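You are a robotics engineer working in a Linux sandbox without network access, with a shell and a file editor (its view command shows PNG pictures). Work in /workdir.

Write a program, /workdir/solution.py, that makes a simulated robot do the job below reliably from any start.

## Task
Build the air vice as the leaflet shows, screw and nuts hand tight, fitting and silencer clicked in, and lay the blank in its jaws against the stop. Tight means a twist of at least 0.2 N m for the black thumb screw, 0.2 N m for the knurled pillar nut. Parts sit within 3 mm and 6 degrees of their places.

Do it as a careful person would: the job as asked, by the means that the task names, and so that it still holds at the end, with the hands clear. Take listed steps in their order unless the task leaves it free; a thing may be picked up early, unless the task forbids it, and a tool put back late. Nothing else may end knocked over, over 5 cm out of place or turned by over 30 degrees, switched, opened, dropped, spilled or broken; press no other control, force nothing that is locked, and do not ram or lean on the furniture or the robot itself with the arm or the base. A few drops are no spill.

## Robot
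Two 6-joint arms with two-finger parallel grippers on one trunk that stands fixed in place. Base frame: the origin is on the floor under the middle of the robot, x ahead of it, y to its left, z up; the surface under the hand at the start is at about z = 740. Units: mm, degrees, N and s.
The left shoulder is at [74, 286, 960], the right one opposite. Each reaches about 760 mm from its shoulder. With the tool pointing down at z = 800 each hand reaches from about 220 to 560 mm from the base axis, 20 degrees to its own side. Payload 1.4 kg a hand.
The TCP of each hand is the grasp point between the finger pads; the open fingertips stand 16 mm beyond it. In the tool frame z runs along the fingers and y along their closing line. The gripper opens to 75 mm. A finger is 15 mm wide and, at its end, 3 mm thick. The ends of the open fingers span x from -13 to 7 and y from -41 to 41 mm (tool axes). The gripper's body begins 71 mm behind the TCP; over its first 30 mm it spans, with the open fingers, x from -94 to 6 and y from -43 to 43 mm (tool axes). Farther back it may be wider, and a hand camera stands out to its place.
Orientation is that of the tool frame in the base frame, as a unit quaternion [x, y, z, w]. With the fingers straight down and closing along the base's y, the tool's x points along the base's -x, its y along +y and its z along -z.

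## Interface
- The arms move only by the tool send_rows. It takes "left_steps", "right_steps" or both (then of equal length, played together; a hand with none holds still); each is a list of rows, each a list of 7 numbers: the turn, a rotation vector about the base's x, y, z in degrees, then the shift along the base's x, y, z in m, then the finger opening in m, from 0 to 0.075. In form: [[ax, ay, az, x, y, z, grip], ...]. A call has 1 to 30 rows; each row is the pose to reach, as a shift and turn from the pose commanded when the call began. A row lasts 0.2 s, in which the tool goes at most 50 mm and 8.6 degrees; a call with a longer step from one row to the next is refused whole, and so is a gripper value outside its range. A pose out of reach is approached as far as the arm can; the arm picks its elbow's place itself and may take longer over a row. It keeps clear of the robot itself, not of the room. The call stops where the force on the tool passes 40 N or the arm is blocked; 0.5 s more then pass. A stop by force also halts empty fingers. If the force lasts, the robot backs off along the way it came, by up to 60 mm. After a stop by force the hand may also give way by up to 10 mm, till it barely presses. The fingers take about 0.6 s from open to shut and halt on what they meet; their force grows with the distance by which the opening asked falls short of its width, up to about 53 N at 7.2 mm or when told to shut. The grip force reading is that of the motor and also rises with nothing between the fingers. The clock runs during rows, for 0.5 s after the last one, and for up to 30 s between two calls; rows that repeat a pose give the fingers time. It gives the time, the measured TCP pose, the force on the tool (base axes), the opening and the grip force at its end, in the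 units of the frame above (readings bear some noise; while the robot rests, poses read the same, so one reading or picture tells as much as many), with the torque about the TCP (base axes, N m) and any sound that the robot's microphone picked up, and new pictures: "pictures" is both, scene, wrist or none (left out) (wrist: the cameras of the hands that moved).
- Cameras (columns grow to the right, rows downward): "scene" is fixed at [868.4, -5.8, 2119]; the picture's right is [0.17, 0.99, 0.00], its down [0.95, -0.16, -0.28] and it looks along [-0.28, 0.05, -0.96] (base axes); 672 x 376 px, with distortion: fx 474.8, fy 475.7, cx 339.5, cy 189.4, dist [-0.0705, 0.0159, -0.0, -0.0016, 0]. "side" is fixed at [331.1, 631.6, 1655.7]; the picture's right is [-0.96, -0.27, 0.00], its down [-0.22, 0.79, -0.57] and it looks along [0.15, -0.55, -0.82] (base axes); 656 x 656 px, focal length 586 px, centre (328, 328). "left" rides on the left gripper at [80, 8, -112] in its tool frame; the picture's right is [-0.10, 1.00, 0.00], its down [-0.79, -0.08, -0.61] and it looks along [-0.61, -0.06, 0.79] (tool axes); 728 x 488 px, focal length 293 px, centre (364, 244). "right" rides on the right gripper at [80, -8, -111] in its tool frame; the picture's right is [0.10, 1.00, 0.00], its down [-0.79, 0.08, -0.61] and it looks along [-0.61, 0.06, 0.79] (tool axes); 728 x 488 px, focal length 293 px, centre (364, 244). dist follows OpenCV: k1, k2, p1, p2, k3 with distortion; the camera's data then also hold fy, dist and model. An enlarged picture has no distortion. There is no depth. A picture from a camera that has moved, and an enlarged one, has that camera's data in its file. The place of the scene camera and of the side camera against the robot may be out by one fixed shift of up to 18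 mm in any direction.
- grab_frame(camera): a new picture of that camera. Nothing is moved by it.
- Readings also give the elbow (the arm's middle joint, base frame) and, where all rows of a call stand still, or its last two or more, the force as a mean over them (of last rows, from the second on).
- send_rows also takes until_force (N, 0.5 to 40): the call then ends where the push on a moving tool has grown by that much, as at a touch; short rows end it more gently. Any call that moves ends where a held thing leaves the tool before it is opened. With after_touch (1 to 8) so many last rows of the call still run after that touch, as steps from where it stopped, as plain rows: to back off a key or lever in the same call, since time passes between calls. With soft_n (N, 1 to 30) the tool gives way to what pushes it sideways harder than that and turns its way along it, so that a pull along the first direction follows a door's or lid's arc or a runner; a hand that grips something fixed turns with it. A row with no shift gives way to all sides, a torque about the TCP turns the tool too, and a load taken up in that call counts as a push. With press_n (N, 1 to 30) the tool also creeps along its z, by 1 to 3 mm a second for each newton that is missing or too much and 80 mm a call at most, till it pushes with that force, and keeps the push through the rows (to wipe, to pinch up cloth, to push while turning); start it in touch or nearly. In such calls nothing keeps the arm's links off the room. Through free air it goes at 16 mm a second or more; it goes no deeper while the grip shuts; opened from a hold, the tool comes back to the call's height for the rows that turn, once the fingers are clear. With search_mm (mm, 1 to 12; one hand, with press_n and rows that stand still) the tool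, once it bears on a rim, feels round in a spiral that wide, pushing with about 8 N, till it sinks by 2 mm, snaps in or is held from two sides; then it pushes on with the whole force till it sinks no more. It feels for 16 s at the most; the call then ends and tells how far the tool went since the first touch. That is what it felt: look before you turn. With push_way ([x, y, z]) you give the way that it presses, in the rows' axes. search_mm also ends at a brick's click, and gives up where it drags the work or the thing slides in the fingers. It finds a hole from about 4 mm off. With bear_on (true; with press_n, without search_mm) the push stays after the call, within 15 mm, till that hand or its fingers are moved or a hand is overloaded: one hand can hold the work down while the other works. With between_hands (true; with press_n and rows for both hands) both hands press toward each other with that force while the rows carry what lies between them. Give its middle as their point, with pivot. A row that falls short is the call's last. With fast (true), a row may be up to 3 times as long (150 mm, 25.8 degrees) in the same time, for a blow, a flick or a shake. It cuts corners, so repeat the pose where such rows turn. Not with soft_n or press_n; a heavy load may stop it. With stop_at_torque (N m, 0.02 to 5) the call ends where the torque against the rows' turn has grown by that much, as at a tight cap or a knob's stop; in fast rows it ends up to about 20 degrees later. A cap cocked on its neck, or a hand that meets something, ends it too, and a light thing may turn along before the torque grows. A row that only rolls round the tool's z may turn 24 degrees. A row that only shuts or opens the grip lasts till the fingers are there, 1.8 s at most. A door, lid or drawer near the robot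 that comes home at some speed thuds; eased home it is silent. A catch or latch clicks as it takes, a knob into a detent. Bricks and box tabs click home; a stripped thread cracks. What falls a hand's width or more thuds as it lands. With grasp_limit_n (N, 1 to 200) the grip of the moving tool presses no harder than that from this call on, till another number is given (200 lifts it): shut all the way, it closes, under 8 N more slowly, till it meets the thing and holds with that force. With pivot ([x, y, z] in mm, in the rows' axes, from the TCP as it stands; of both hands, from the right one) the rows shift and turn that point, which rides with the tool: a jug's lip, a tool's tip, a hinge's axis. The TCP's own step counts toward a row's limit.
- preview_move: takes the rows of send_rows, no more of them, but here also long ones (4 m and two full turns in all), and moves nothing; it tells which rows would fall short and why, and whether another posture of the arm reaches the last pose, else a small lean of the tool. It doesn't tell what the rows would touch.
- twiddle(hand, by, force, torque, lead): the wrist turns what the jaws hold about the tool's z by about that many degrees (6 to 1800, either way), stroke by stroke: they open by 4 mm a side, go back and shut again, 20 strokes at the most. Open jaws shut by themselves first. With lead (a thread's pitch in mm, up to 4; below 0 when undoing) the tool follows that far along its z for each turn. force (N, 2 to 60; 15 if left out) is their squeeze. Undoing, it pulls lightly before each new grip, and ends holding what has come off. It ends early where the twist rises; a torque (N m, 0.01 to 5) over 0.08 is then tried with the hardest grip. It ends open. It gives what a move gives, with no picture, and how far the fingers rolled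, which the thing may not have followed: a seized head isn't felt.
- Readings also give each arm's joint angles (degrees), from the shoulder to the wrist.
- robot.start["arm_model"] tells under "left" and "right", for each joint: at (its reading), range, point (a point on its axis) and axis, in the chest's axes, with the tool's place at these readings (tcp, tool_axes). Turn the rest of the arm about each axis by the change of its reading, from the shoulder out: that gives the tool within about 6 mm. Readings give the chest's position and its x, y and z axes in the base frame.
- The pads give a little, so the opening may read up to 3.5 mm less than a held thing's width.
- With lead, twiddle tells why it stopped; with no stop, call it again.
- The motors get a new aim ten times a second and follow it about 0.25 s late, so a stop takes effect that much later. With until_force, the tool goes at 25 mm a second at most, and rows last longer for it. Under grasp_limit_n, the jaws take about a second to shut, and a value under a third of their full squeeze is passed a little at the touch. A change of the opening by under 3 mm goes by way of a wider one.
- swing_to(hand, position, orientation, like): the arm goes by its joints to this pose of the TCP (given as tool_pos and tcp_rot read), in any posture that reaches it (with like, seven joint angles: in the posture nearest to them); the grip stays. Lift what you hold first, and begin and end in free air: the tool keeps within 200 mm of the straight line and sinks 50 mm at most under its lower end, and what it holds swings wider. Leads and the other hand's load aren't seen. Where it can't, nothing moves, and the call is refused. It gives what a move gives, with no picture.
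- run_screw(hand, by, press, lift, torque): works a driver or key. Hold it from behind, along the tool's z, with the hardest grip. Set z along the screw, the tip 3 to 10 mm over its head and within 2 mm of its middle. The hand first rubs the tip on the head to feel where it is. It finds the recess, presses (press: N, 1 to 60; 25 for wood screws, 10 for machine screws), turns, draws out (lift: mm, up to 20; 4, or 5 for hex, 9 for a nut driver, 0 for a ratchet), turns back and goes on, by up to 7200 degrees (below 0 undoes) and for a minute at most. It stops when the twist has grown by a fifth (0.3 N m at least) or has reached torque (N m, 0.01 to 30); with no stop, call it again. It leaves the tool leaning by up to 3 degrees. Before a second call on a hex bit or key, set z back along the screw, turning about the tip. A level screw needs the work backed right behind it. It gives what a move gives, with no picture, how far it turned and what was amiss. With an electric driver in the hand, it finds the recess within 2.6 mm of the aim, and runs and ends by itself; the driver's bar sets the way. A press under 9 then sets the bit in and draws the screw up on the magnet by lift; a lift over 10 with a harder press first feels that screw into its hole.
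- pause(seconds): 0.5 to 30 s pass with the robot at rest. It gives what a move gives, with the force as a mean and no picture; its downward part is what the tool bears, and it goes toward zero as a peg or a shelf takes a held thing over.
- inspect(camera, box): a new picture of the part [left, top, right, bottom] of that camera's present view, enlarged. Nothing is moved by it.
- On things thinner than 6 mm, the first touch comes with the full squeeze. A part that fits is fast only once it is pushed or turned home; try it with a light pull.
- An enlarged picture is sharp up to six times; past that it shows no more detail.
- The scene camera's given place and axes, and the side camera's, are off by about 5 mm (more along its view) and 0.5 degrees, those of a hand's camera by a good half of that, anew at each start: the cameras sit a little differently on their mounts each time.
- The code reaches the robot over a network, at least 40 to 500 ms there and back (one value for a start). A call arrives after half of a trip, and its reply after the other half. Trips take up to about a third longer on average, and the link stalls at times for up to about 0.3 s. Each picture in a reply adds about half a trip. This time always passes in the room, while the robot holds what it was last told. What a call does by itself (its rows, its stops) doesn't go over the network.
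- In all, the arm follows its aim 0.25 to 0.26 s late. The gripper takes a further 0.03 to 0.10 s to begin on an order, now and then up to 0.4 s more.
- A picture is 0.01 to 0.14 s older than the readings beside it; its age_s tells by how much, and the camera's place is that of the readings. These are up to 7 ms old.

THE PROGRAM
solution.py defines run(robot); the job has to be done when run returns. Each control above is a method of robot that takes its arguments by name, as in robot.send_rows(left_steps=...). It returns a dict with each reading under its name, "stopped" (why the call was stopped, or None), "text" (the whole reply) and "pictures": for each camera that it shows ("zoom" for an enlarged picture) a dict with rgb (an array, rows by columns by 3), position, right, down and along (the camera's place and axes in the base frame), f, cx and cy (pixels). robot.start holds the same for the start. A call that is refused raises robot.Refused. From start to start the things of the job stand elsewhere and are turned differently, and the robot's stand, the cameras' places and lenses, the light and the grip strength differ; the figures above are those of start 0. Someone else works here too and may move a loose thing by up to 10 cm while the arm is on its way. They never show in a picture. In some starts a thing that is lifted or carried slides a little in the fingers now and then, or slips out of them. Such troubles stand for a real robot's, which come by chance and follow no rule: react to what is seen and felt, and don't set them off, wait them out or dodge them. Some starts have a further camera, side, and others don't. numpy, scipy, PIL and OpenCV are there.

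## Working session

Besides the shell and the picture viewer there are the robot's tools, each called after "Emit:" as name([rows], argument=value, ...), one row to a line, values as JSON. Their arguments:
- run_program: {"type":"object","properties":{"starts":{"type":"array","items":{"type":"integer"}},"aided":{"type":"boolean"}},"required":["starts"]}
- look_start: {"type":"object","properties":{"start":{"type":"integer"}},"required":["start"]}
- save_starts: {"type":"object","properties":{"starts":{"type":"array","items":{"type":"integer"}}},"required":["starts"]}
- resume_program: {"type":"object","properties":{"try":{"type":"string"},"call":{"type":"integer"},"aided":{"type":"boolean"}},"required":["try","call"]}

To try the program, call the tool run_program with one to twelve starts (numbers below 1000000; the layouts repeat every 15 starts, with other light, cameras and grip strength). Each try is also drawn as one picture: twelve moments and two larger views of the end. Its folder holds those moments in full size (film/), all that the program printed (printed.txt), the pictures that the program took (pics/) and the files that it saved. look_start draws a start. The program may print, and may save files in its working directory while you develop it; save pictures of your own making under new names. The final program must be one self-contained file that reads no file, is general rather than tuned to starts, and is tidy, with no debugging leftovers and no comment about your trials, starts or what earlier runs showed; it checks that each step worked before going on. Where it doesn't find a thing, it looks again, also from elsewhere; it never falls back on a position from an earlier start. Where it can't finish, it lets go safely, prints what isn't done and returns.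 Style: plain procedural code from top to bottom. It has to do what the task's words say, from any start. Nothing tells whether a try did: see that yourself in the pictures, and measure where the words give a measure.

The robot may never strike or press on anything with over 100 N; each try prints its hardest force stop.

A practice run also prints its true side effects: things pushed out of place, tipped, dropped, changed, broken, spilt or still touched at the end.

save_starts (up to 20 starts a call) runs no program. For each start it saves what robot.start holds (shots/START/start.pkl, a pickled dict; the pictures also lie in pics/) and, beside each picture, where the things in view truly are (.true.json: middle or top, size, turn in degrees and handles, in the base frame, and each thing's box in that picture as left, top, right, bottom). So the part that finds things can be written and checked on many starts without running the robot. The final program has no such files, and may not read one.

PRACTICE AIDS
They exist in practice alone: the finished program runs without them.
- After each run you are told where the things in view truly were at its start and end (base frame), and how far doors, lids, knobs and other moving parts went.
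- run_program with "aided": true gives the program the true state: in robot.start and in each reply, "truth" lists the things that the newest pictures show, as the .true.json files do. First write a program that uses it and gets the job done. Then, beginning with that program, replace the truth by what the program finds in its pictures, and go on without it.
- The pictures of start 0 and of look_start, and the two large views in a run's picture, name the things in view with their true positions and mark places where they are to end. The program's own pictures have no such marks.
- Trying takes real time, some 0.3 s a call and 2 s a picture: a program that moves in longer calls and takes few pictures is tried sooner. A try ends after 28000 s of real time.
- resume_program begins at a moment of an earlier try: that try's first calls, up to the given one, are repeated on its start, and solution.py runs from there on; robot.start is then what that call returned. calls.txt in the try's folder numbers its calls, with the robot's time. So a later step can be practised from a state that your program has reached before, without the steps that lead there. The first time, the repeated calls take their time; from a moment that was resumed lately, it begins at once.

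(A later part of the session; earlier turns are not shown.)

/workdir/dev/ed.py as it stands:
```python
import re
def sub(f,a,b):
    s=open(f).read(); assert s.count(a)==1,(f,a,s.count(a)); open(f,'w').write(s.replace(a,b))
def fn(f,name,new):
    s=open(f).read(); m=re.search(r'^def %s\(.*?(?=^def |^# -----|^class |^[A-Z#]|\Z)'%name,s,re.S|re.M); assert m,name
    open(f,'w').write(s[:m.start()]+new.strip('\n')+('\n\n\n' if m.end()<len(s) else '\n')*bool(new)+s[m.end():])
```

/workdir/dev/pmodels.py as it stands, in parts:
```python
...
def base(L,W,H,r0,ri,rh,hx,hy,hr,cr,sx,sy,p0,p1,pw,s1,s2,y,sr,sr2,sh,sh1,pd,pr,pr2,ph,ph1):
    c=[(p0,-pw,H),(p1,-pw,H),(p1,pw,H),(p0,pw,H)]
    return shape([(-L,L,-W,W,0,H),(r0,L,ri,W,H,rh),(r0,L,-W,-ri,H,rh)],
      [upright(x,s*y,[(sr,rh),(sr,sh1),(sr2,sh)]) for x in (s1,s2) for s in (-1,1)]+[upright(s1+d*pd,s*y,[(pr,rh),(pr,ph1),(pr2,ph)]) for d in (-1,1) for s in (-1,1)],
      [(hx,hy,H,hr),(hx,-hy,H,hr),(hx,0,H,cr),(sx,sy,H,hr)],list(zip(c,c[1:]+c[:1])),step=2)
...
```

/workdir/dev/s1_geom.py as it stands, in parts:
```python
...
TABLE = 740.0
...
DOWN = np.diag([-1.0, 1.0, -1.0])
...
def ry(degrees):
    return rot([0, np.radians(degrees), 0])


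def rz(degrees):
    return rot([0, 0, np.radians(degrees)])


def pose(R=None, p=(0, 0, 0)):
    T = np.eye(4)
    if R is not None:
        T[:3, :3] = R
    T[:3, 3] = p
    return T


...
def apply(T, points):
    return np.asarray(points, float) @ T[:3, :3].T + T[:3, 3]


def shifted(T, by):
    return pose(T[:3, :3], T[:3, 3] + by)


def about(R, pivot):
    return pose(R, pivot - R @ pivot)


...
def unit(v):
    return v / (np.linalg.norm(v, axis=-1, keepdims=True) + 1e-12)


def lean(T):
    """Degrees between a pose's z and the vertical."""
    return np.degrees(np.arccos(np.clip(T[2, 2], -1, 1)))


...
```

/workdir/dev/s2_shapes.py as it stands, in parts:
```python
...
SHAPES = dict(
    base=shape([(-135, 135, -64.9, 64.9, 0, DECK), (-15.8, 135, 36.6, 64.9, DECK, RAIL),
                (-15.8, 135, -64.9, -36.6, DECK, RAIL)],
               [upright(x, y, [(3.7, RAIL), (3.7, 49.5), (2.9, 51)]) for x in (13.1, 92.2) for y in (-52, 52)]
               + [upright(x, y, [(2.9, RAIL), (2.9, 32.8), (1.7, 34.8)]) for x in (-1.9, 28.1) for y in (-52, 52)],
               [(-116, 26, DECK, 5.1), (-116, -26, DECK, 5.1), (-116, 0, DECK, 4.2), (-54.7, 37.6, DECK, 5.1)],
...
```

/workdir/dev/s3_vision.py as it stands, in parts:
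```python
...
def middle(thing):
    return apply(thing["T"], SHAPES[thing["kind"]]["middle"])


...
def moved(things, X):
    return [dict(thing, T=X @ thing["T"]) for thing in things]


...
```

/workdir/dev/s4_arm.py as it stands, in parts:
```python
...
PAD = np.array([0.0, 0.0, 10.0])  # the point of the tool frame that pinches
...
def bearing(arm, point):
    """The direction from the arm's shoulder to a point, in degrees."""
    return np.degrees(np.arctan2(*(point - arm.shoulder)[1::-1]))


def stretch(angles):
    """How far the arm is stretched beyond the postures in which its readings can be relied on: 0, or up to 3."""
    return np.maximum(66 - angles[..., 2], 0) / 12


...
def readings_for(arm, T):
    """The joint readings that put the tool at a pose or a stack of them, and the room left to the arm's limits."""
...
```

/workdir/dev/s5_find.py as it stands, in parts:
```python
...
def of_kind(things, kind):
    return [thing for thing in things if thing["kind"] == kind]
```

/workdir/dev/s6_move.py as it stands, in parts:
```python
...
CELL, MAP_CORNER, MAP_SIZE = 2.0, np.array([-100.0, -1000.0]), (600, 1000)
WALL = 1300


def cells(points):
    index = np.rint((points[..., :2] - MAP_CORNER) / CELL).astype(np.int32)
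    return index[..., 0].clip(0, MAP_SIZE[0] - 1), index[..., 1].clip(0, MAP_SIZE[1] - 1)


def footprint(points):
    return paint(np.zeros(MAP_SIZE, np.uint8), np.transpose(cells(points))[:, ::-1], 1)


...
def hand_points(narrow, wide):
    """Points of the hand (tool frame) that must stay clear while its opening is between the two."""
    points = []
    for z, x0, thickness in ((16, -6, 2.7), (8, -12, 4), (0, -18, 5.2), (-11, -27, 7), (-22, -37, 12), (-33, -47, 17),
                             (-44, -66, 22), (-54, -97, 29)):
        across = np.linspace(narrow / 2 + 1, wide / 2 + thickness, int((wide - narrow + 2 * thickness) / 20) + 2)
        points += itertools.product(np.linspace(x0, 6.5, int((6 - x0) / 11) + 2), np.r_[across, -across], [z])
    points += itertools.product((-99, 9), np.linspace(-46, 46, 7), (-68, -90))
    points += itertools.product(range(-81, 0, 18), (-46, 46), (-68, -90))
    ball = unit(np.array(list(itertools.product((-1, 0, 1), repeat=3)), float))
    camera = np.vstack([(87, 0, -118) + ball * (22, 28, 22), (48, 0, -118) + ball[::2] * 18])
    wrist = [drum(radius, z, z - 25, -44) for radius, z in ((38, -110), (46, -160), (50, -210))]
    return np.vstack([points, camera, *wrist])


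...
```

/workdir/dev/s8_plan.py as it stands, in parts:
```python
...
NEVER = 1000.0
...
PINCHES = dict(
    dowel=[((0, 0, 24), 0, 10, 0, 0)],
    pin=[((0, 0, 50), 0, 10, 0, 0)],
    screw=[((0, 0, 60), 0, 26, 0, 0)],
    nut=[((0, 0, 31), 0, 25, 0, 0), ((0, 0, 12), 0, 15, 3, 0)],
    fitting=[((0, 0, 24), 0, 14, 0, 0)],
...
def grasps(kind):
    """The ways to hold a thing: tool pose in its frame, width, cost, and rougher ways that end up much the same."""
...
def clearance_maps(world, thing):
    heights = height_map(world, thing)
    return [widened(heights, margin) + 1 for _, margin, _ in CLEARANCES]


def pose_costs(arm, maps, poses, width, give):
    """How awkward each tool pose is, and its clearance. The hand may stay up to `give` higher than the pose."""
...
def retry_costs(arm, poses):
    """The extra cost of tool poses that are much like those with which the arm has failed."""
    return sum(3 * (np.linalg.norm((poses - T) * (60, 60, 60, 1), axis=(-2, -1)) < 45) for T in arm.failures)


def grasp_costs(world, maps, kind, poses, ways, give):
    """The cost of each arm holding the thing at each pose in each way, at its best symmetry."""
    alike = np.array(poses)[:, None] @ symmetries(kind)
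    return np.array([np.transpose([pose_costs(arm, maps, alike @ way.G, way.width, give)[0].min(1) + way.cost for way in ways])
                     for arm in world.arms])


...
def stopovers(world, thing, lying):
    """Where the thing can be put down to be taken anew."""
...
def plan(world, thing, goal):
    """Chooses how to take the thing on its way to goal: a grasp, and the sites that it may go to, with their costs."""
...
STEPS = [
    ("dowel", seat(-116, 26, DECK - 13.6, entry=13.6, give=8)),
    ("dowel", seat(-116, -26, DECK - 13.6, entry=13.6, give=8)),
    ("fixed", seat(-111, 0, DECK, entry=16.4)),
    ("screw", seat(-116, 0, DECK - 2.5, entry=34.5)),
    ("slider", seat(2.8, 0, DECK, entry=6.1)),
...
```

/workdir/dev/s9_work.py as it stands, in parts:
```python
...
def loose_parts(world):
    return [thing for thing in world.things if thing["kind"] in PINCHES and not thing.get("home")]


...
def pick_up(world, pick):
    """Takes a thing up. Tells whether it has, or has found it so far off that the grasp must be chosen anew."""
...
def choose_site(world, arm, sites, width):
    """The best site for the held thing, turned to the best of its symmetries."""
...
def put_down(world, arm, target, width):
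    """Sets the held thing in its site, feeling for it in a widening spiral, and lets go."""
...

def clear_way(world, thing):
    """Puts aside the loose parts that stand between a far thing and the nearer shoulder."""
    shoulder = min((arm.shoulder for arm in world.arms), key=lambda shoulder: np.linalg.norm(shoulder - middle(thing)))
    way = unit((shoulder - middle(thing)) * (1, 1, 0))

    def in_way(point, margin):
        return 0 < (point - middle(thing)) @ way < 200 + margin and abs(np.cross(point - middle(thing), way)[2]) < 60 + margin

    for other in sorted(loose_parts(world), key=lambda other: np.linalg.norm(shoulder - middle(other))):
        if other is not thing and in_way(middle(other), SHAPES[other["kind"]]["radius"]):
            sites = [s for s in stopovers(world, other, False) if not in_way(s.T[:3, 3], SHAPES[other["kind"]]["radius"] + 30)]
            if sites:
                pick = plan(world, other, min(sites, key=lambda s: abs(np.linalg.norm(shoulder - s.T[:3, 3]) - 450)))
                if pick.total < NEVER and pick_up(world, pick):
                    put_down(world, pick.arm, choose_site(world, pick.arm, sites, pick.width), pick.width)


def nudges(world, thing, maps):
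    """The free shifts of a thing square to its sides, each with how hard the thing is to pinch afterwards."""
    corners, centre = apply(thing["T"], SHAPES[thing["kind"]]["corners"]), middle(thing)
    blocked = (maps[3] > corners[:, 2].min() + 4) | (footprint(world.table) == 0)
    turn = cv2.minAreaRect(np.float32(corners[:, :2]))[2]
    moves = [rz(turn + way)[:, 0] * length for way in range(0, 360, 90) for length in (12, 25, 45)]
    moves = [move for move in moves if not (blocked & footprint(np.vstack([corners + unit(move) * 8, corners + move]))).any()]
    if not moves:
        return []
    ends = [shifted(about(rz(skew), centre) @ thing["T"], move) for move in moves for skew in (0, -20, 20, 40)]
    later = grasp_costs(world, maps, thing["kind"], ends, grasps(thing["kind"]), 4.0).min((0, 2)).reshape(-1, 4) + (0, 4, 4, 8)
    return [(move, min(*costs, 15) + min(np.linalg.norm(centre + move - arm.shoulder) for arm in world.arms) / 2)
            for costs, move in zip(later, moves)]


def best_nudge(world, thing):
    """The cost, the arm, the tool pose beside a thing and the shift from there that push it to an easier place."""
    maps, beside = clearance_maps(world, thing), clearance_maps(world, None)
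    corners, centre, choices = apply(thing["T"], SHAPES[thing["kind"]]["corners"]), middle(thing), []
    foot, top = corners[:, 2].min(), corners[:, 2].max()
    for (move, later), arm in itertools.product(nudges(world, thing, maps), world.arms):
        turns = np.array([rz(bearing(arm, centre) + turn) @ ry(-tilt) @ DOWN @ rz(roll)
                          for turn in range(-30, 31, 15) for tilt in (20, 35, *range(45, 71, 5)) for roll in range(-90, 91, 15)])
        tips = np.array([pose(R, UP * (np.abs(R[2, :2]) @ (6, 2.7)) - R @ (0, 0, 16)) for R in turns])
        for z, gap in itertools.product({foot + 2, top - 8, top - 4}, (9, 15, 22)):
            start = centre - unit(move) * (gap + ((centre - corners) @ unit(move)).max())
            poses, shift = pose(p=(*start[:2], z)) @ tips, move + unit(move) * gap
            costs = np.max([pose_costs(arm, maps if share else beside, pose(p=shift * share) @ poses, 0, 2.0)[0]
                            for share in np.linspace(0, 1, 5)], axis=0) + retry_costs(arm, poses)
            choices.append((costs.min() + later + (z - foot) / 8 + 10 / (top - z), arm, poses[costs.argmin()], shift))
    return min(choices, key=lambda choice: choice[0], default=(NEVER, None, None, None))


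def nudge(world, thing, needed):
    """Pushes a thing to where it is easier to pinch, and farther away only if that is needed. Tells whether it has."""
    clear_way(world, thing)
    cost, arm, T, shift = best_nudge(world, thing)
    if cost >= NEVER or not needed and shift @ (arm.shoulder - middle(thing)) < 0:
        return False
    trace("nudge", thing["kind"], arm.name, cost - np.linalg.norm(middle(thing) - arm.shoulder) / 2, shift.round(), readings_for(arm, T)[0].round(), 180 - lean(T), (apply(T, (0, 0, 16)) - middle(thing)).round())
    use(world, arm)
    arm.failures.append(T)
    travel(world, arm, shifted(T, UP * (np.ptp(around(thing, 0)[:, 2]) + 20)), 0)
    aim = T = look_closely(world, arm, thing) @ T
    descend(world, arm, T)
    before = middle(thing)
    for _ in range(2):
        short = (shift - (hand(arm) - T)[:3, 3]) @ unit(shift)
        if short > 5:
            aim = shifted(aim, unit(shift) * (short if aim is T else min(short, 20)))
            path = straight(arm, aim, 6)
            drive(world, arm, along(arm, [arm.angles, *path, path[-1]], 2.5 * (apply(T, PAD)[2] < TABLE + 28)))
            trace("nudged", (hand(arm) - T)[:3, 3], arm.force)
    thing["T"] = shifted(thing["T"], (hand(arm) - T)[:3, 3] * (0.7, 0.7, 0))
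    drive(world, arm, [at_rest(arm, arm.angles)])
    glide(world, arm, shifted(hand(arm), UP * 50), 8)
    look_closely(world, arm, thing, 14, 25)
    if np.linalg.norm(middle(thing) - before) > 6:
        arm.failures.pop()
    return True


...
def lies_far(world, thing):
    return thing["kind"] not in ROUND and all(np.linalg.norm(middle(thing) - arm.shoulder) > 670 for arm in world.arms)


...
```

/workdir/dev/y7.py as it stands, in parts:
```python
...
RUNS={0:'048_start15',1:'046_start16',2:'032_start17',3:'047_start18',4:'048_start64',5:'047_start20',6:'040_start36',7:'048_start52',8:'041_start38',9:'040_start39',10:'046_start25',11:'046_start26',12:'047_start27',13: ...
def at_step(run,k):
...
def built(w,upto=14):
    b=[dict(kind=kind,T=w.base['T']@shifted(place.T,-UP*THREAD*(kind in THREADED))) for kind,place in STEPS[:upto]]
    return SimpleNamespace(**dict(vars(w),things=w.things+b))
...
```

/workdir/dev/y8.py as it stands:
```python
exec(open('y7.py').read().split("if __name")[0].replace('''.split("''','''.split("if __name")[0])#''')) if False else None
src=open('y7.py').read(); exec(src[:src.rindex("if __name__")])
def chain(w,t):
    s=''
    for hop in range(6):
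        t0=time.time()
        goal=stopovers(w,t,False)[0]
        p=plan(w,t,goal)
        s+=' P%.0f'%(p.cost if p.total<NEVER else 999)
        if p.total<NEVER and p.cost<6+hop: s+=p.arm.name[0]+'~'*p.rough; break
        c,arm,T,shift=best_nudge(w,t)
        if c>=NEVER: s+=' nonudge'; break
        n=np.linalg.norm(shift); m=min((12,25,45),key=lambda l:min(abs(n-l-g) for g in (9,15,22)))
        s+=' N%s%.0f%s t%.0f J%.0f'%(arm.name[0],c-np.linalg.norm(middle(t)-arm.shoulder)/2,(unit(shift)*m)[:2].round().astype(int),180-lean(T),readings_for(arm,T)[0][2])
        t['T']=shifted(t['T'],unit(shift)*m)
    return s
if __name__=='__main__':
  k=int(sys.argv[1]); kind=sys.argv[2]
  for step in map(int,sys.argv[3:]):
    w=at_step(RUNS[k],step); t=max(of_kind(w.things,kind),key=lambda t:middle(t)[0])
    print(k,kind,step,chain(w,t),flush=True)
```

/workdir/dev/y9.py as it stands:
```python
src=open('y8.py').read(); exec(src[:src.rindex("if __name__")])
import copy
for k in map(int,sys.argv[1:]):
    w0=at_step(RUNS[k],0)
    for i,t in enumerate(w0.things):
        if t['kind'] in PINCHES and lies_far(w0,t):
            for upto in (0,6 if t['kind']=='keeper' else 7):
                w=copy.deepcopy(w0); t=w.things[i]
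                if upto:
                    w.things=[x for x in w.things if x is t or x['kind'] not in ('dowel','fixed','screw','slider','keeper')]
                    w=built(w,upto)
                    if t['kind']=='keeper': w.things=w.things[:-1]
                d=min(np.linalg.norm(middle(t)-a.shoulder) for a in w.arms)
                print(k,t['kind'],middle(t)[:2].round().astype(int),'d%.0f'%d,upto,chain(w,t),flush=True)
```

```bash
cd /workdir/dev; cp s[0-9]_*.py ../bak/; python3 - <<'E'
from ed import *
sub('s6_move.py','''    for z, x0, thickness in ((16, -6, 2.7), (8, -12, 4), (0, -18, 5.2), (-11, -27, 7), (-22, -37, 12), (-33, -47, 17),
                             (-44, -66, 22), (-54, -97, 29)):
''','''    for z, x0, thickness in FINGER:
''')
sub('s6_move.py','''WALL = 1300
''','''WALL = 1300
# A finger's sections: z and the least x in the tool frame, and the thickness.
FINGER = np.array([(16, -6, 2.7), (8, -12, 4), (0, -18, 5.2), (-11, -27, 7), (-22, -37, 12), (-33, -47, 17), (-44, -66, 22),
                   (-54, -97, 29)])
''')
fn('s9_work.py','clear_way','''def clear_way(world, thing):
    """Puts aside the loose parts that stand between a far thing and the nearer shoulder. Tells whether there were any."""
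    shoulder = min((arm.shoulder for arm in world.arms), key=lambda shoulder: np.linalg.norm(shoulder - middle(thing)))
    way, cleared = unit((shoulder - middle(thing)) * (1, 1, 0)), False

    def in_way(point, margin):
        return 0 < (point - middle(thing)) @ way < 200 + margin and abs(np.cross(point - middle(thing), way)[2]) < 60 + margin

    for other in sorted(loose_parts(world), key=lambda other: np.linalg.norm(shoulder - middle(other))):
        if other is not thing and in_way(middle(other), SHAPES[other["kind"]]["radius"]):
            sites = [s for s in stopovers(world, other, False) if not in_way(s.T[:3, 3], SHAPES[other["kind"]]["radius"] + 30)]
            if sites:
                pick = plan(world, other, min(sites, key=lambda s: abs(np.linalg.norm(shoulder - s.T[:3, 3]) - 450)))
                if pick.total < NEVER and pick_up(world, pick):
                    put_down(world, pick.arm, choose_site(world, pick.arm, sites, pick.width), pick.width)
                    cleared = True
    return cleared
''')
fn('s9_work.py','nudges','''def nudges(world, thing, maps):
    """The free shifts of a thing, best first: how hard it is to pinch afterwards, the inward normal of the side to push, the shift."""
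    corners, centre = apply(thing["T"], SHAPES[thing["kind"]]["corners"]), middle(thing)
    blocked = (maps[3] > corners[:, 2].min() + 4) | (footprint(world.table) == 0)
    turn = cv2.minAreaRect(np.float32(corners[:, :2]))[2]
    moves = [(abs(slant) / 10, rz(turn + side)[:, 0], rz(turn + side + slant)[:, 0] * length)
             for side in range(0, 360, 90) for slant in (0, -30, 30) for length in (12, 25, 45)]
    moves = [(fee, normal, move) for fee, normal, move in moves
             if not (blocked & footprint(np.vstack([corners + unit(move) * 8, corners + move]))).any()]
    if not moves:
        return []
    ends = [shifted(about(rz(skew), centre) @ thing["T"], move) for _, _, move in moves for skew in (0, -20, 20, 40)]
    later = grasp_costs(world, maps, thing["kind"], ends, grasps(thing["kind"]), 4.0).min((0, 2)).reshape(-1, 4) + (0, 4, 4, 8)
    return sorted(((fee + min(*costs, 15) + min(np.linalg.norm(centre + move - arm.shoulder) for arm in world.arms) / 2, normal, move)
                   for costs, (fee, normal, move) in zip(later, moves)), key=lambda choice: choice[0])


def touching(turns, normal, depth):
    """Tool poses in which the shut fingers end at the height 0 and just touch, over the origin, a side that is `depth` high."""
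    z = np.arange(16.0, -40, -1)
    x0, thickness = (np.interp(-z, -FINGER[:, 0], FINGER[:, i]) for i in (1, 2))
    edges = np.vstack([np.c_[x, y, z] for x in (x0, np.full_like(z, 6.5)) for y in (thickness, -thickness)])
    poses = []
    for R in turns:
        points = edges @ R.T
        points = points[points[:, 2] < points[:, 2].min() + depth]
        poses.append(pose(R, -np.r_[np.average(points[:, :2], 0, np.exp(points @ normal)), points[:, 2].min()]))
    return np.array(poses)
''')
fn('s9_work.py','best_nudge','''def best_nudge(world, thing):
    """The cost, the arm, the tool pose beside a thing and the shift from there that push it to an easier place."""
    maps, beside = clearance_maps(world, thing), clearance_maps(world, None)
    corners, centre, best = apply(thing["T"], SHAPES[thing["kind"]]["corners"]), middle(thing), (NEVER, None, None, None)
    foot, top = corners[:, 2].min(), corners[:, 2].max()
    for (later, normal, move), arm, z in itertools.product(nudges(world, thing, maps), world.arms, {foot + 3, top - 7, top - 4}):
        fee = later + (z - foot) / 8 + 10 / (top - z)
        if fee > best[0]:
            continue
        tips = touching([rz(bearing(arm, centre) + turn) @ ry(-tilt) @ DOWN @ rz(roll) for turn in range(-30, 31, 15)
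                         for tilt in (20, 35, *range(45, 71, 5)) for roll in range(-90, 91, 15)], normal, top - z)
        for gap in (0, 5, 11):
            start = centre - unit(move) * (gap + ((centre - corners) @ normal).max() / (unit(move) @ normal))
            poses, shift = pose(p=(*start[:2], z)) @ tips, move + unit(move) * gap
            costs = np.max([pose_costs(arm, maps if share else beside, pose(p=shift * share) @ poses, 0, 2.0)[0]
                            for share in np.linspace(0, 1, 5)], axis=0) + retry_costs(arm, poses) + fee
            costs += 8 * np.maximum(stretch(readings_for(arm, poses)[0]) - 2.3, 0)
            if costs.min() < best[0]:
                best = costs.min(), arm, poses[costs.argmin()], shift
    return best
''')
sub('s9_work.py','''    clear_way(world, thing)
    cost, arm, T, shift = best_nudge(world, thing)
    if cost >= NEVER or not needed and shift @ (arm.shoulder - middle(thing)) < 0:
        return False
''','''    cleared = clear_way(world, thing)
    cost, arm, T, shift = best_nudge(world, thing)
    if cost >= NEVER or not needed and shift @ (arm.shoulder - middle(thing)) < 0:
        return cleared
''')
sub('s9_work.py','''only if that is needed. Tells whether it has."""''','''only if that is needed. Tells whether anything is moved."""''')
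sub('s9_work.py','''    before = middle(thing)
    for _ in range(2):''','''    before, push = middle(thing), 3 * max(-unit(shift) @ T[:3, 2], 0) ** 2 * (apply(T, PAD)[2] < TABLE + 28)
    for _ in range(2):''')
sub('s9_work.py','''path[-1]], 2.5 * (apply(T, PAD)[2] < TABLE + 28)))''','''path[-1]], push))''')
sub('y8.py','for g in (9,15,22)','for g in (0,5,11)')
sub('y9.py',"upto,chain(w,t),flush","upto,chain(w,t),'%ds'%(time.time()-t0),flush")
sub('y9.py',"w=copy.deepcopy(w0);","t0=time.time(); w=copy.deepcopy(w0);")
E
(OMP_NUM_THREADS=1 timeout 570 python3 y9.py 12 0 3 4 > a.txt 2>&1 & OMP_NUM_THREADS=1 timeout 570 python3 y9.py 5 6 8 10 13 > b.txt 2>&1; wait); cat a.txt b.txt
```

```text
12 guard [ 761 -139] d747 0  P999 Nr9[-37  25] t65 J44 P8 Nr-8[-45   3] t60 J53 P5r 17s
12 guard [ 761 -139] d747 7  P999 Nr9[-37  25] t65 J44 P8 Nr-8[-45   3] t60 J53 P5r 14s
12 keeper [753 109] d751 0  P999 Nl9[-44  11] t60 J32 P10 Nl-2[-12  43] t45 J56 P2l 18s
12 keeper [753 109] d751 6  P999 Nl9[-44  11] t60 J32 P10 Nl3[-12  43] t50 J53 P6l~ 19s
0 blank [737 -76] d743 0  P999 Nr10[-12 -43] t60 J46 P999 Nr-3[-32 -32] t55 J47 P4r~ 16s
0 blank [737 -76] d743 7  P999 Nr10[-12 -43] t60 J46 P999 Nr-3[-32 -32] t55 J47 P4r~ 13s
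0 keeper [720  87] d726 0  P999 Nl8[-44  11] t55 J36 P7 Nl-13[-44  11] t45 J45 P3l 20s
0 keeper [720  87] d726 6  P999 Nl8[-44  11] t55 J36 P999 Nl-9[-44  11] t50 J47 P6l 23s
3 keeper [736 538] d749 0  P999 Nl28[ 2 12] t60 J53 P999 Nl53[-5 11] t60 J25 P999 nonudge 54s
3 keeper [736 538] d749 6  P999 Nl28[ 2 12] t60 J53 P999 Nl53[-5 11] t60 J25 P999 nonudge 58s
3 soft [657 546] d676 0  P6 Nl-13[-32 -32] t50 J65 P0l 7s
3 soft [657 546] d676 7  P6 Nl-13[-32 -32] t50 J65 P0l 7s
4 guard [754  57] d763 0  P999 Nl21[-39 -23] t65 J36 P18 Nl4[-23  39] t60 J49 P8 Nl9[-6 10] t55 J59 P6l~ 27s
4 guard [754  57] d763 7  P999 Nl21[-39 -23] t65 J36 P999 Nl10[-23  39] t60 J49 P8 Nl13[-6 10] t50 J53 P8l~ 25s
4 keeper [775 366] d750 0  P999 Nl-0[-45   5] t65 J38 P8 Nl-12[-45   5] t60 J54 P4l~ 19s
4 keeper [775 366] d750 6  P999 Nl-6[-45   5] t65 J38 P3l~ 12s
4 keeper [716 260] d691 0  P6 Nl-17[-45   5] t55 J60 P1l 15s
4 keeper [716 260] d691 6  P6 Nl-16[-45   5] t55 J52 P1l 14s
5 keeper [666  41] d693 0  P7 Nl-14[-28  35] t50 J54 P2l 13s
5 keeper [666  41] d693 6  P9 Nl-4[-28  35] t45 J58 P7l~ 13s
5 keeper [746 329] d720 0  P8 Nl-10[-44 -11] t55 J53 P4l~ 14s
5 keeper [746 329] d720 6  P8 Nl-10[-44 -11] t55 J53 P4l~ 12s
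6 blank [ 770 -187] d749 0  P13 Nr-3[-44   7] t65 J43 P10 Nr-11[-42 -16] t55 J56 P2r 19s
6 blank [ 770 -187] d749 7  P13 Nr-3[-44   7] t65 J43 P10 Nr-11[-42 -16] t55 J56 P2r 16s
8 blank [ 754 -231] d729 0  P8 Nr-2[-45  -5] t65 J34 P0r 8s
8 blank [ 754 -231] d729 7  P8 Nr-2[-45  -5] t65 J34 P0r 11s
8 keeper [729 109] d729 0  P999 Nl-15[-44   9] t55 J51 P2l 10s
8 keeper [729 109] d729 6  P999 Nl-10[-44   9] t55 J51 P5l~ 10s
10 keeper [713 294] d688 0  P5l~ 5s
10 keeper [713 294] d688 6  P5l~ 5s
10 cylinder [ 718 -103] d715 0  P6 Nr6[ -1 -45] t60 J60 P2r~ 5s
10 cylinder [ 718 -103] d715 7  P8 Nr6[ -1 -45] t60 J60 P5r~ 5s
13 guard [750  35] d767 0  P999 Nl17[-44 -11] t65 J37 P9 Nl-8[-31  32] t60 J46 P2l 17s
13 guard [750  35] d767 7  P999 Nl17[-44 -11] t65 J37 P11 Nl-1[-44 -11] t60 J52 P6r~ 18s
13 blank [ 750 -186] d731 0  P11 Nr-6[-38 -24] t65 J45 P3r 10s
13 blank [ 750 -186] d731 7  P11 Nr-6[-38 -24] t65 J45 P3r 11s
```

```bash
cd /workdir/dev; cat > y10.py <<'E'
src=open('y8.py').read(); exec(src[:src.rindex("if __name__")])
import copy
def case(k,kind,upto):
    w=at_step(RUNS[k],0); t=max(of_kind(w.things,kind),key=lambda t:min(np.linalg.norm(middle(t)-a.shoulder) for a in w.arms))
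    w.things=[x for x in w.things if x is t or x['kind'] not in ('dowel','fixed','screw','slider','keeper','soft')]
    w=built(w,upto); return w,t
if __name__=='__main__':
  for a in sys.argv[1:]:
    k,kind,upto=a.split(','); w,t=case(int(k),kind,int(upto))
    N=nudges(w,t,clearance_maps(w,t)); real=lib.nudges; print(a); out=[]
    d=min(np.linalg.norm(middle(t)-a.shoulder) for a in w.arms)
    for n in N:
        if np.linalg.norm(n[2])<20: continue
        lib.nudges=lambda *a:[n]
        c,arm,T,shift=best_nudge(w,t)
        if c<NEVER: out.append((c,'  %s slant %.0f later %.0f total %.0f %s t%.0f J3 %.0f J6 %.0f gap %.0f z %.0f'%(n[2][:2].round().astype(int),np.degrees(np.arccos(min(unit(n[2])@n[1],1))),n[0]-d/2,c-d/2,arm.name[0],180-lean(T),*readings_for(arm,T)[0][[2,5]],np.linalg.norm(shift-n[2]),apply(T,(0,0,16))[2]-TABLE)))
    lib.nudges=real
    for c,s in sorted(out)[:7]: print(s)
E
(OMP_NUM_THREADS=1 timeout 570 python3 y10.py 12,keeper,6 12,keeper,0 3,keeper,6 > a.txt 2>&1 & OMP_NUM_THREADS=1 timeout 570 python3 y10.py 4,guard,7 0,keeper,6 13,guard,7 > b.txt 2>&1; wait); cat a.txt b.txt
```

```text
12,keeper,6
  [-44  11] slant 0 later -12 total 9 l t60 J3 32 J6 74 gap 0 z 11
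  [-24   6] slant 0 later 3 total 15 l t65 J3 39 J6 71 gap 0 z 11
  [-12  43] slant 30 later 7 total 16 l t60 J3 42 J6 72 gap 11 z 11
  [ -6 -24] slant 0 later 15 total 19 l t55 J3 52 J6 -90 gap 11 z 5
  [-18 -18] slant 30 later 12 total 20 l t60 J3 40 J6 77 gap 11 z 8
  [-18  18] slant 30 later 8 total 20 l t65 J3 39 J6 71 gap 0 z 11
  [-32  32] slant 30 later -1 total 20 l t60 J3 32 J6 73 gap 0 z 11
12,keeper,0
  [-44  11] slant 0 later -12 total 9 l t60 J3 32 J6 74 gap 0 z 11
  [-32  32] slant 30 later -1 total 12 l t65 J3 39 J6 71 gap 0 z 11
  [-12  43] slant 30 later 7 total 15 l t55 J3 42 J6 -94 gap 0 z 5
  [-24   6] slant 0 later 3 total 15 l t60 J3 40 J6 -92 gap 0 z 8
  [-32 -32] slant 30 later 8 total 18 l t60 J3 44 J6 76 gap 11 z 11
  [-18 -18] slant 30 later 12 total 18 l t55 J3 48 J6 -101 gap 5 z 5
  [-7 24] slant 30 later 12 total 18 l t55 J3 45 J6 -79 gap 0 z 6
3,keeper,6
  [ -6 -45] slant 0 later 6 total 17 l t65 J3 39 J6 83 gap 5 z 10
  [ -3 -25] slant 0 later 10 total 21 l t65 J3 39 J6 83 gap 5 z 10
  [-27 -36] slant 30 later 0 total 25 l t65 J3 31 J6 82 gap 0 z 10
  [-17  42] slant 30 later 17 total 25 l t65 J3 42 J6 -60 gap 11 z 8
  [-10  23] slant 30 later 18 total 25 l t65 J3 42 J6 -60 gap 11 z 8
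  [ 10 -23] slant 30 later 19 total 26 l t65 J3 46 J6 68 gap 11 z 8
  [ 3 25] slant 0 later 21 total 28 l t65 J3 55 J6 65 gap 11 z 8
4,guard,7
  [-39 -23] slant 0 later 1 total 21 l t65 J3 36 J6 -91 gap 0 z 35
  [-22 -13] slant 0 later 7 total 23 l t65 J3 37 J6 87 gap 5 z 36
  [ 0 45] slant 30 later 11 total 26 l t65 J3 38 J6 -79 gap 5 z 36
  [-12 -22] slant 30 later 16 total 28 l t65 J3 45 J6 87 gap 11 z 36
  [-22 -39] slant 30 later 15 total 28 l t65 J3 41 J6 -91 gap 11 z 35
  [ 0 25] slant 30 later 14 total 29 l t65 J3 38 J6 -79 gap 5 z 36
  [  0 -25] slant 30 later 22 total 31 l t55 J3 52 J6 -92 gap 11 z 32
0,keeper,6
  [-44  11] slant 0 later -6 total 10 l t65 J3 34 J6 68 gap 0 z 8
  [-33  31] slant 30 later -1 total 12 l t65 J3 38 J6 77 gap 0 z 11
  [-24   6] slant 0 later 3 total 13 l t60 J3 39 J6 -80 gap 5 z 10
  [-13  43] slant 30 later 6 total 15 l t65 J3 45 J6 67 gap 5 z 11
  [-31 -33] slant 30 later 9 total 16 l t60 J3 44 J6 72 gap 11 z 8
  [-43 -13] slant 30 later 1 total 16 l t55 J3 36 J6 -81 gap 0 z 9
  [-18  17] slant 30 later 7 total 18 l t60 J3 39 J6 -81 gap 5 z 10
13,guard,7
  [-44 -11] slant 30 later 1 total 17 l t65 J3 37 J6 85 gap 5 z 36
  [-32 -31] slant 0 later 6 total 18 l t65 J3 43 J6 70 gap 5 z 34
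  [-18 -17] slant 0 later 10 total 22 l t65 J3 43 J6 70 gap 5 z 34
  [12 43] slant 30 later 17 total 24 l t65 J3 45 J6 82 gap 11 z 7
  [ 7 24] slant 30 later 17 total 24 l t65 J3 45 J6 82 gap 11 z 7
  [-24  -6] slant 30 later 8 total 25 l t65 J3 37 J6 85 gap 5 z 36
  [-11  44] slant 30 later 5 total 26 l t65 J3 33 J6 97 gap 0 z 35
```

```bash
cd /workdir/dev; python3 - <<'E'
from ed import *
sub('s9_work.py','costs += 8 * np.maximum(stretch(readings_for(arm, poses)[0]) - 2.3, 0)','costs += 25 * np.maximum(stretch(readings_for(arm, poses)[0]) - 2.25, 0)')
E
cat > y11.py <<'E'
src=open('y8.py').read(); exec(src[:src.rindex("if __name__")])
import copy
for k in map(int,sys.argv[1:]):
    w0=at_step(RUNS[k],0)
    for i,t in enumerate(w0.things):
        if t['kind'] in PINCHES and lies_far(w0,t):
            own=[j for j,s in enumerate(STEPS) if s[0]==t['kind']][-1]
            sh=min((a.shoulder for a in w0.arms),key=lambda s:np.linalg.norm(s-middle(t)))
            room=cv2.distanceTransform(1-footprint(apply(w0.base['T'],SHAPES['base']['corners'])),cv2.DIST_L2,5)*CELL
            gap=room[cells(np.linspace(sh,middle(t),100))].min()
            for upto in (2,own):
                w=copy.deepcopy(w0); t=w.things[i]
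                gone={s[0] for s in STEPS[:upto]}
                way=unit((sh-middle(t))*(1,1,0))
                inway=lambda x:x['kind'] in PINCHES and 0<(middle(x)-middle(t))@way<200+SHAPES[x['kind']]['radius'] and abs(np.cross(middle(x)-middle(t),way)[2])<60+SHAPES[x['kind']]['radius']
                w.things=[x for x in w.things if x is t or x['kind'] not in gone]
                cl=[x['kind'] for x in w.things if x is not t and inway(x)]
                w.things=[x for x in w.things if x is t or not inway(x)]
                w=built(w,upto)
                print(k,t['kind'],middle(t)[:2].round().astype(int),'gap %.0f'%gap,upto,' '.join(cl),'|',chain(w,t),flush=True)
E
(OMP_NUM_THREADS=1 timeout 570 python3 y11.py 12 0 3 4 1 2 7 > a.txt 2>&1 & OMP_NUM_THREADS=1 timeout 570 python3 y11.py 5 6 8 10 13 9 11 14 > b.txt 2>&1; wait); cat a.txt b.txt
```

```text
12 guard [ 761 -139] gap 130 2 cylinder |  P999 Nr-6[-45   3] t65 J46 P3r
12 guard [ 761 -139] gap 130 14  |  P999 Nr-6[-45   3] t65 J46 P3r
12 keeper [753 109] gap 0 2  |  P999 Nl15[-12  43] t55 J42 P18 Nl-12[-44  11] t50 J48 P2l
12 keeper [753 109] gap 0 6  |  P999 Nl16[-24   6] t65 J39 P15 Nl2[-24   6] t55 J51 P7l
0 blank [737 -76] gap 127 2 guard cylinder |  P999 Nr-2[-44 -11] t65 J45 P4r~
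0 blank [737 -76] gap 127 18  |  P999 Nr-2[-44 -11] t65 J45 P4r~
0 keeper [720  87] gap 0 2  |  P999 Nl10[-33  31] t65 J43 P9 Nl-13[-44  11] t50 J51 P1l
0 keeper [720  87] gap 0 6  |  P999 Nl14[-24   6] t60 J39 P999 Nl5[-33  31] t55 J38 P7l~
3 keeper [736 538] gap 144 2 soft soft |  P999 Nl17[ -6 -45] t65 J39 P999 Nl2[-27 -36] t65 J44 P8l
3 keeper [736 538] gap 144 6 soft soft |  P999 Nl17[ -6 -45] t65 J39 P999 Nl2[-27 -36] t65 J44 P8l
3 soft [657 546] gap 162 2 soft slider |  P3l
3 soft [657 546] gap 162 13  |  P3l
4 guard [754  57] gap 0 2  |  P999 Nl24[-22 -13] t65 J41 P999 Nl8[-45   0] t65 J41 P8 Nl9[ 0 45] t50 J53 P6l~
4 guard [754  57] gap 0 14  |  P999 Nl29[  0 -12] t60 J50 P999 Nl32[  0 -12] t60 J47 P999 Nl41[10  6] t60 J40 P999 Nl34[  0 -12] t60 J45 P999 Nl36[  0 -12] t70 J45 P999 Nl38[  0 -12] t70 J41
4 keeper [775 366] gap 110 2 slider soft |  P999 Nl-3[-45   5] t65 J38 P3l~
4 keeper [775 366] gap 110 6 soft |  P999 Nl-3[-45   5] t65 J38 P3l~
4 keeper [716 260] gap 32 2 soft |  P1l
4 keeper [716 260] gap 32 6 soft |  P1l
1 cylinder [ 709 -202] gap 131 2 nut |  P999 Nr-2[-36  28] t65 J55 P999 Nr-13[-42 -17] t55 J50 P13 Nr-3[-20  15] t55 J62 P8r~
1 cylinder [ 709 -202] gap 131 7 nut |  P1r
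1 soft [716 307] gap 114 2 keeper slider |  P7 Nl-13[-41 -18] t55 J61 P0l
1 soft [716 307] gap 114 13  |  P7 Nl-13[-41 -18] t55 J61 P0l
7 guard [690   6] gap 0 2 keeper |  P6 Nr-8[-20  40] t55 J58 P2l
7 guard [690   6] gap 0 14  |  P999 Nr-3[-25 -38] t55 J41 P4r
7 keeper [669 105] gap 0 2  |  P8 Nl2[-4 45] t45 J58 P3l
7 keeper [669 105] gap 0 6  |  P12 Nl3[-4 45] t45 J51 P3l
7 keeper [703 298] gap 58 2 soft |  P1l
7 keeper [703 298] gap 58 6 soft |  P1l
5 keeper [666  41] gap 0 2  |  P8 Nl-14[-28  35] t50 J54 P2l
5 keeper [666  41] gap 0 6  |  P9 Nl-3[-28  35] t50 J53 P7l~
5 keeper [746 329] gap 135 2 soft |  P8 Nl-10[-44 -11] t55 J53 P4l~
5 keeper [746 329] gap 135 6 soft |  P8 Nl-10[-44 -11] t55 J53 P4l~
6 blank [ 770 -187] gap 232 2 cylinder screw |  P13 Nr-6[-44   7] t65 J43 P3r
6 blank [ 770 -187] gap 232 18  |  P13 Nr-6[-44   7] t65 J43 P3r
8 blank [ 754 -231] gap 250 2 guard |  P6r~
8 blank [ 754 -231] gap 250 18  |  P6r~
8 keeper [729 109] gap 0 2  |  P999 Nl-15[-44   9] t55 J51 P2l
8 keeper [729 109] gap 0 6  |  P999 Nl-10[-44   9] t55 J51 P5l~
10 keeper [713 294] gap 0 2  |  P5l~
10 keeper [713 294] gap 0 6  |  P5l~
10 cylinder [ 718 -103] gap 197 2 blank nut nut |  P1r
10 cylinder [ 718 -103] gap 197 7 blank nut nut |  P1r
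13 guard [750  35] gap 0 2  |  P999 Nl18[-32 -31] t65 J43 P18 Nr-3[-31  32] t65 J40 P7l
13 guard [750  35] gap 0 14  |  P999 Nl18[-32 -31] t65 J43 P999 Nl-1[-32 -31] t60 J48 P6r~
13 blank [ 750 -186] gap 218 2 cylinder |  P11 Nr-7[-38 -24] t65 J48 P3r
13 blank [ 750 -186] gap 218 18  |  P11 Nr-7[-38 -24] t65 J48 P3r
9 keeper [689 418] gap 90 2 fixed soft |  P2l
9 keeper [689 418] gap 90 6 soft |  P2l
```

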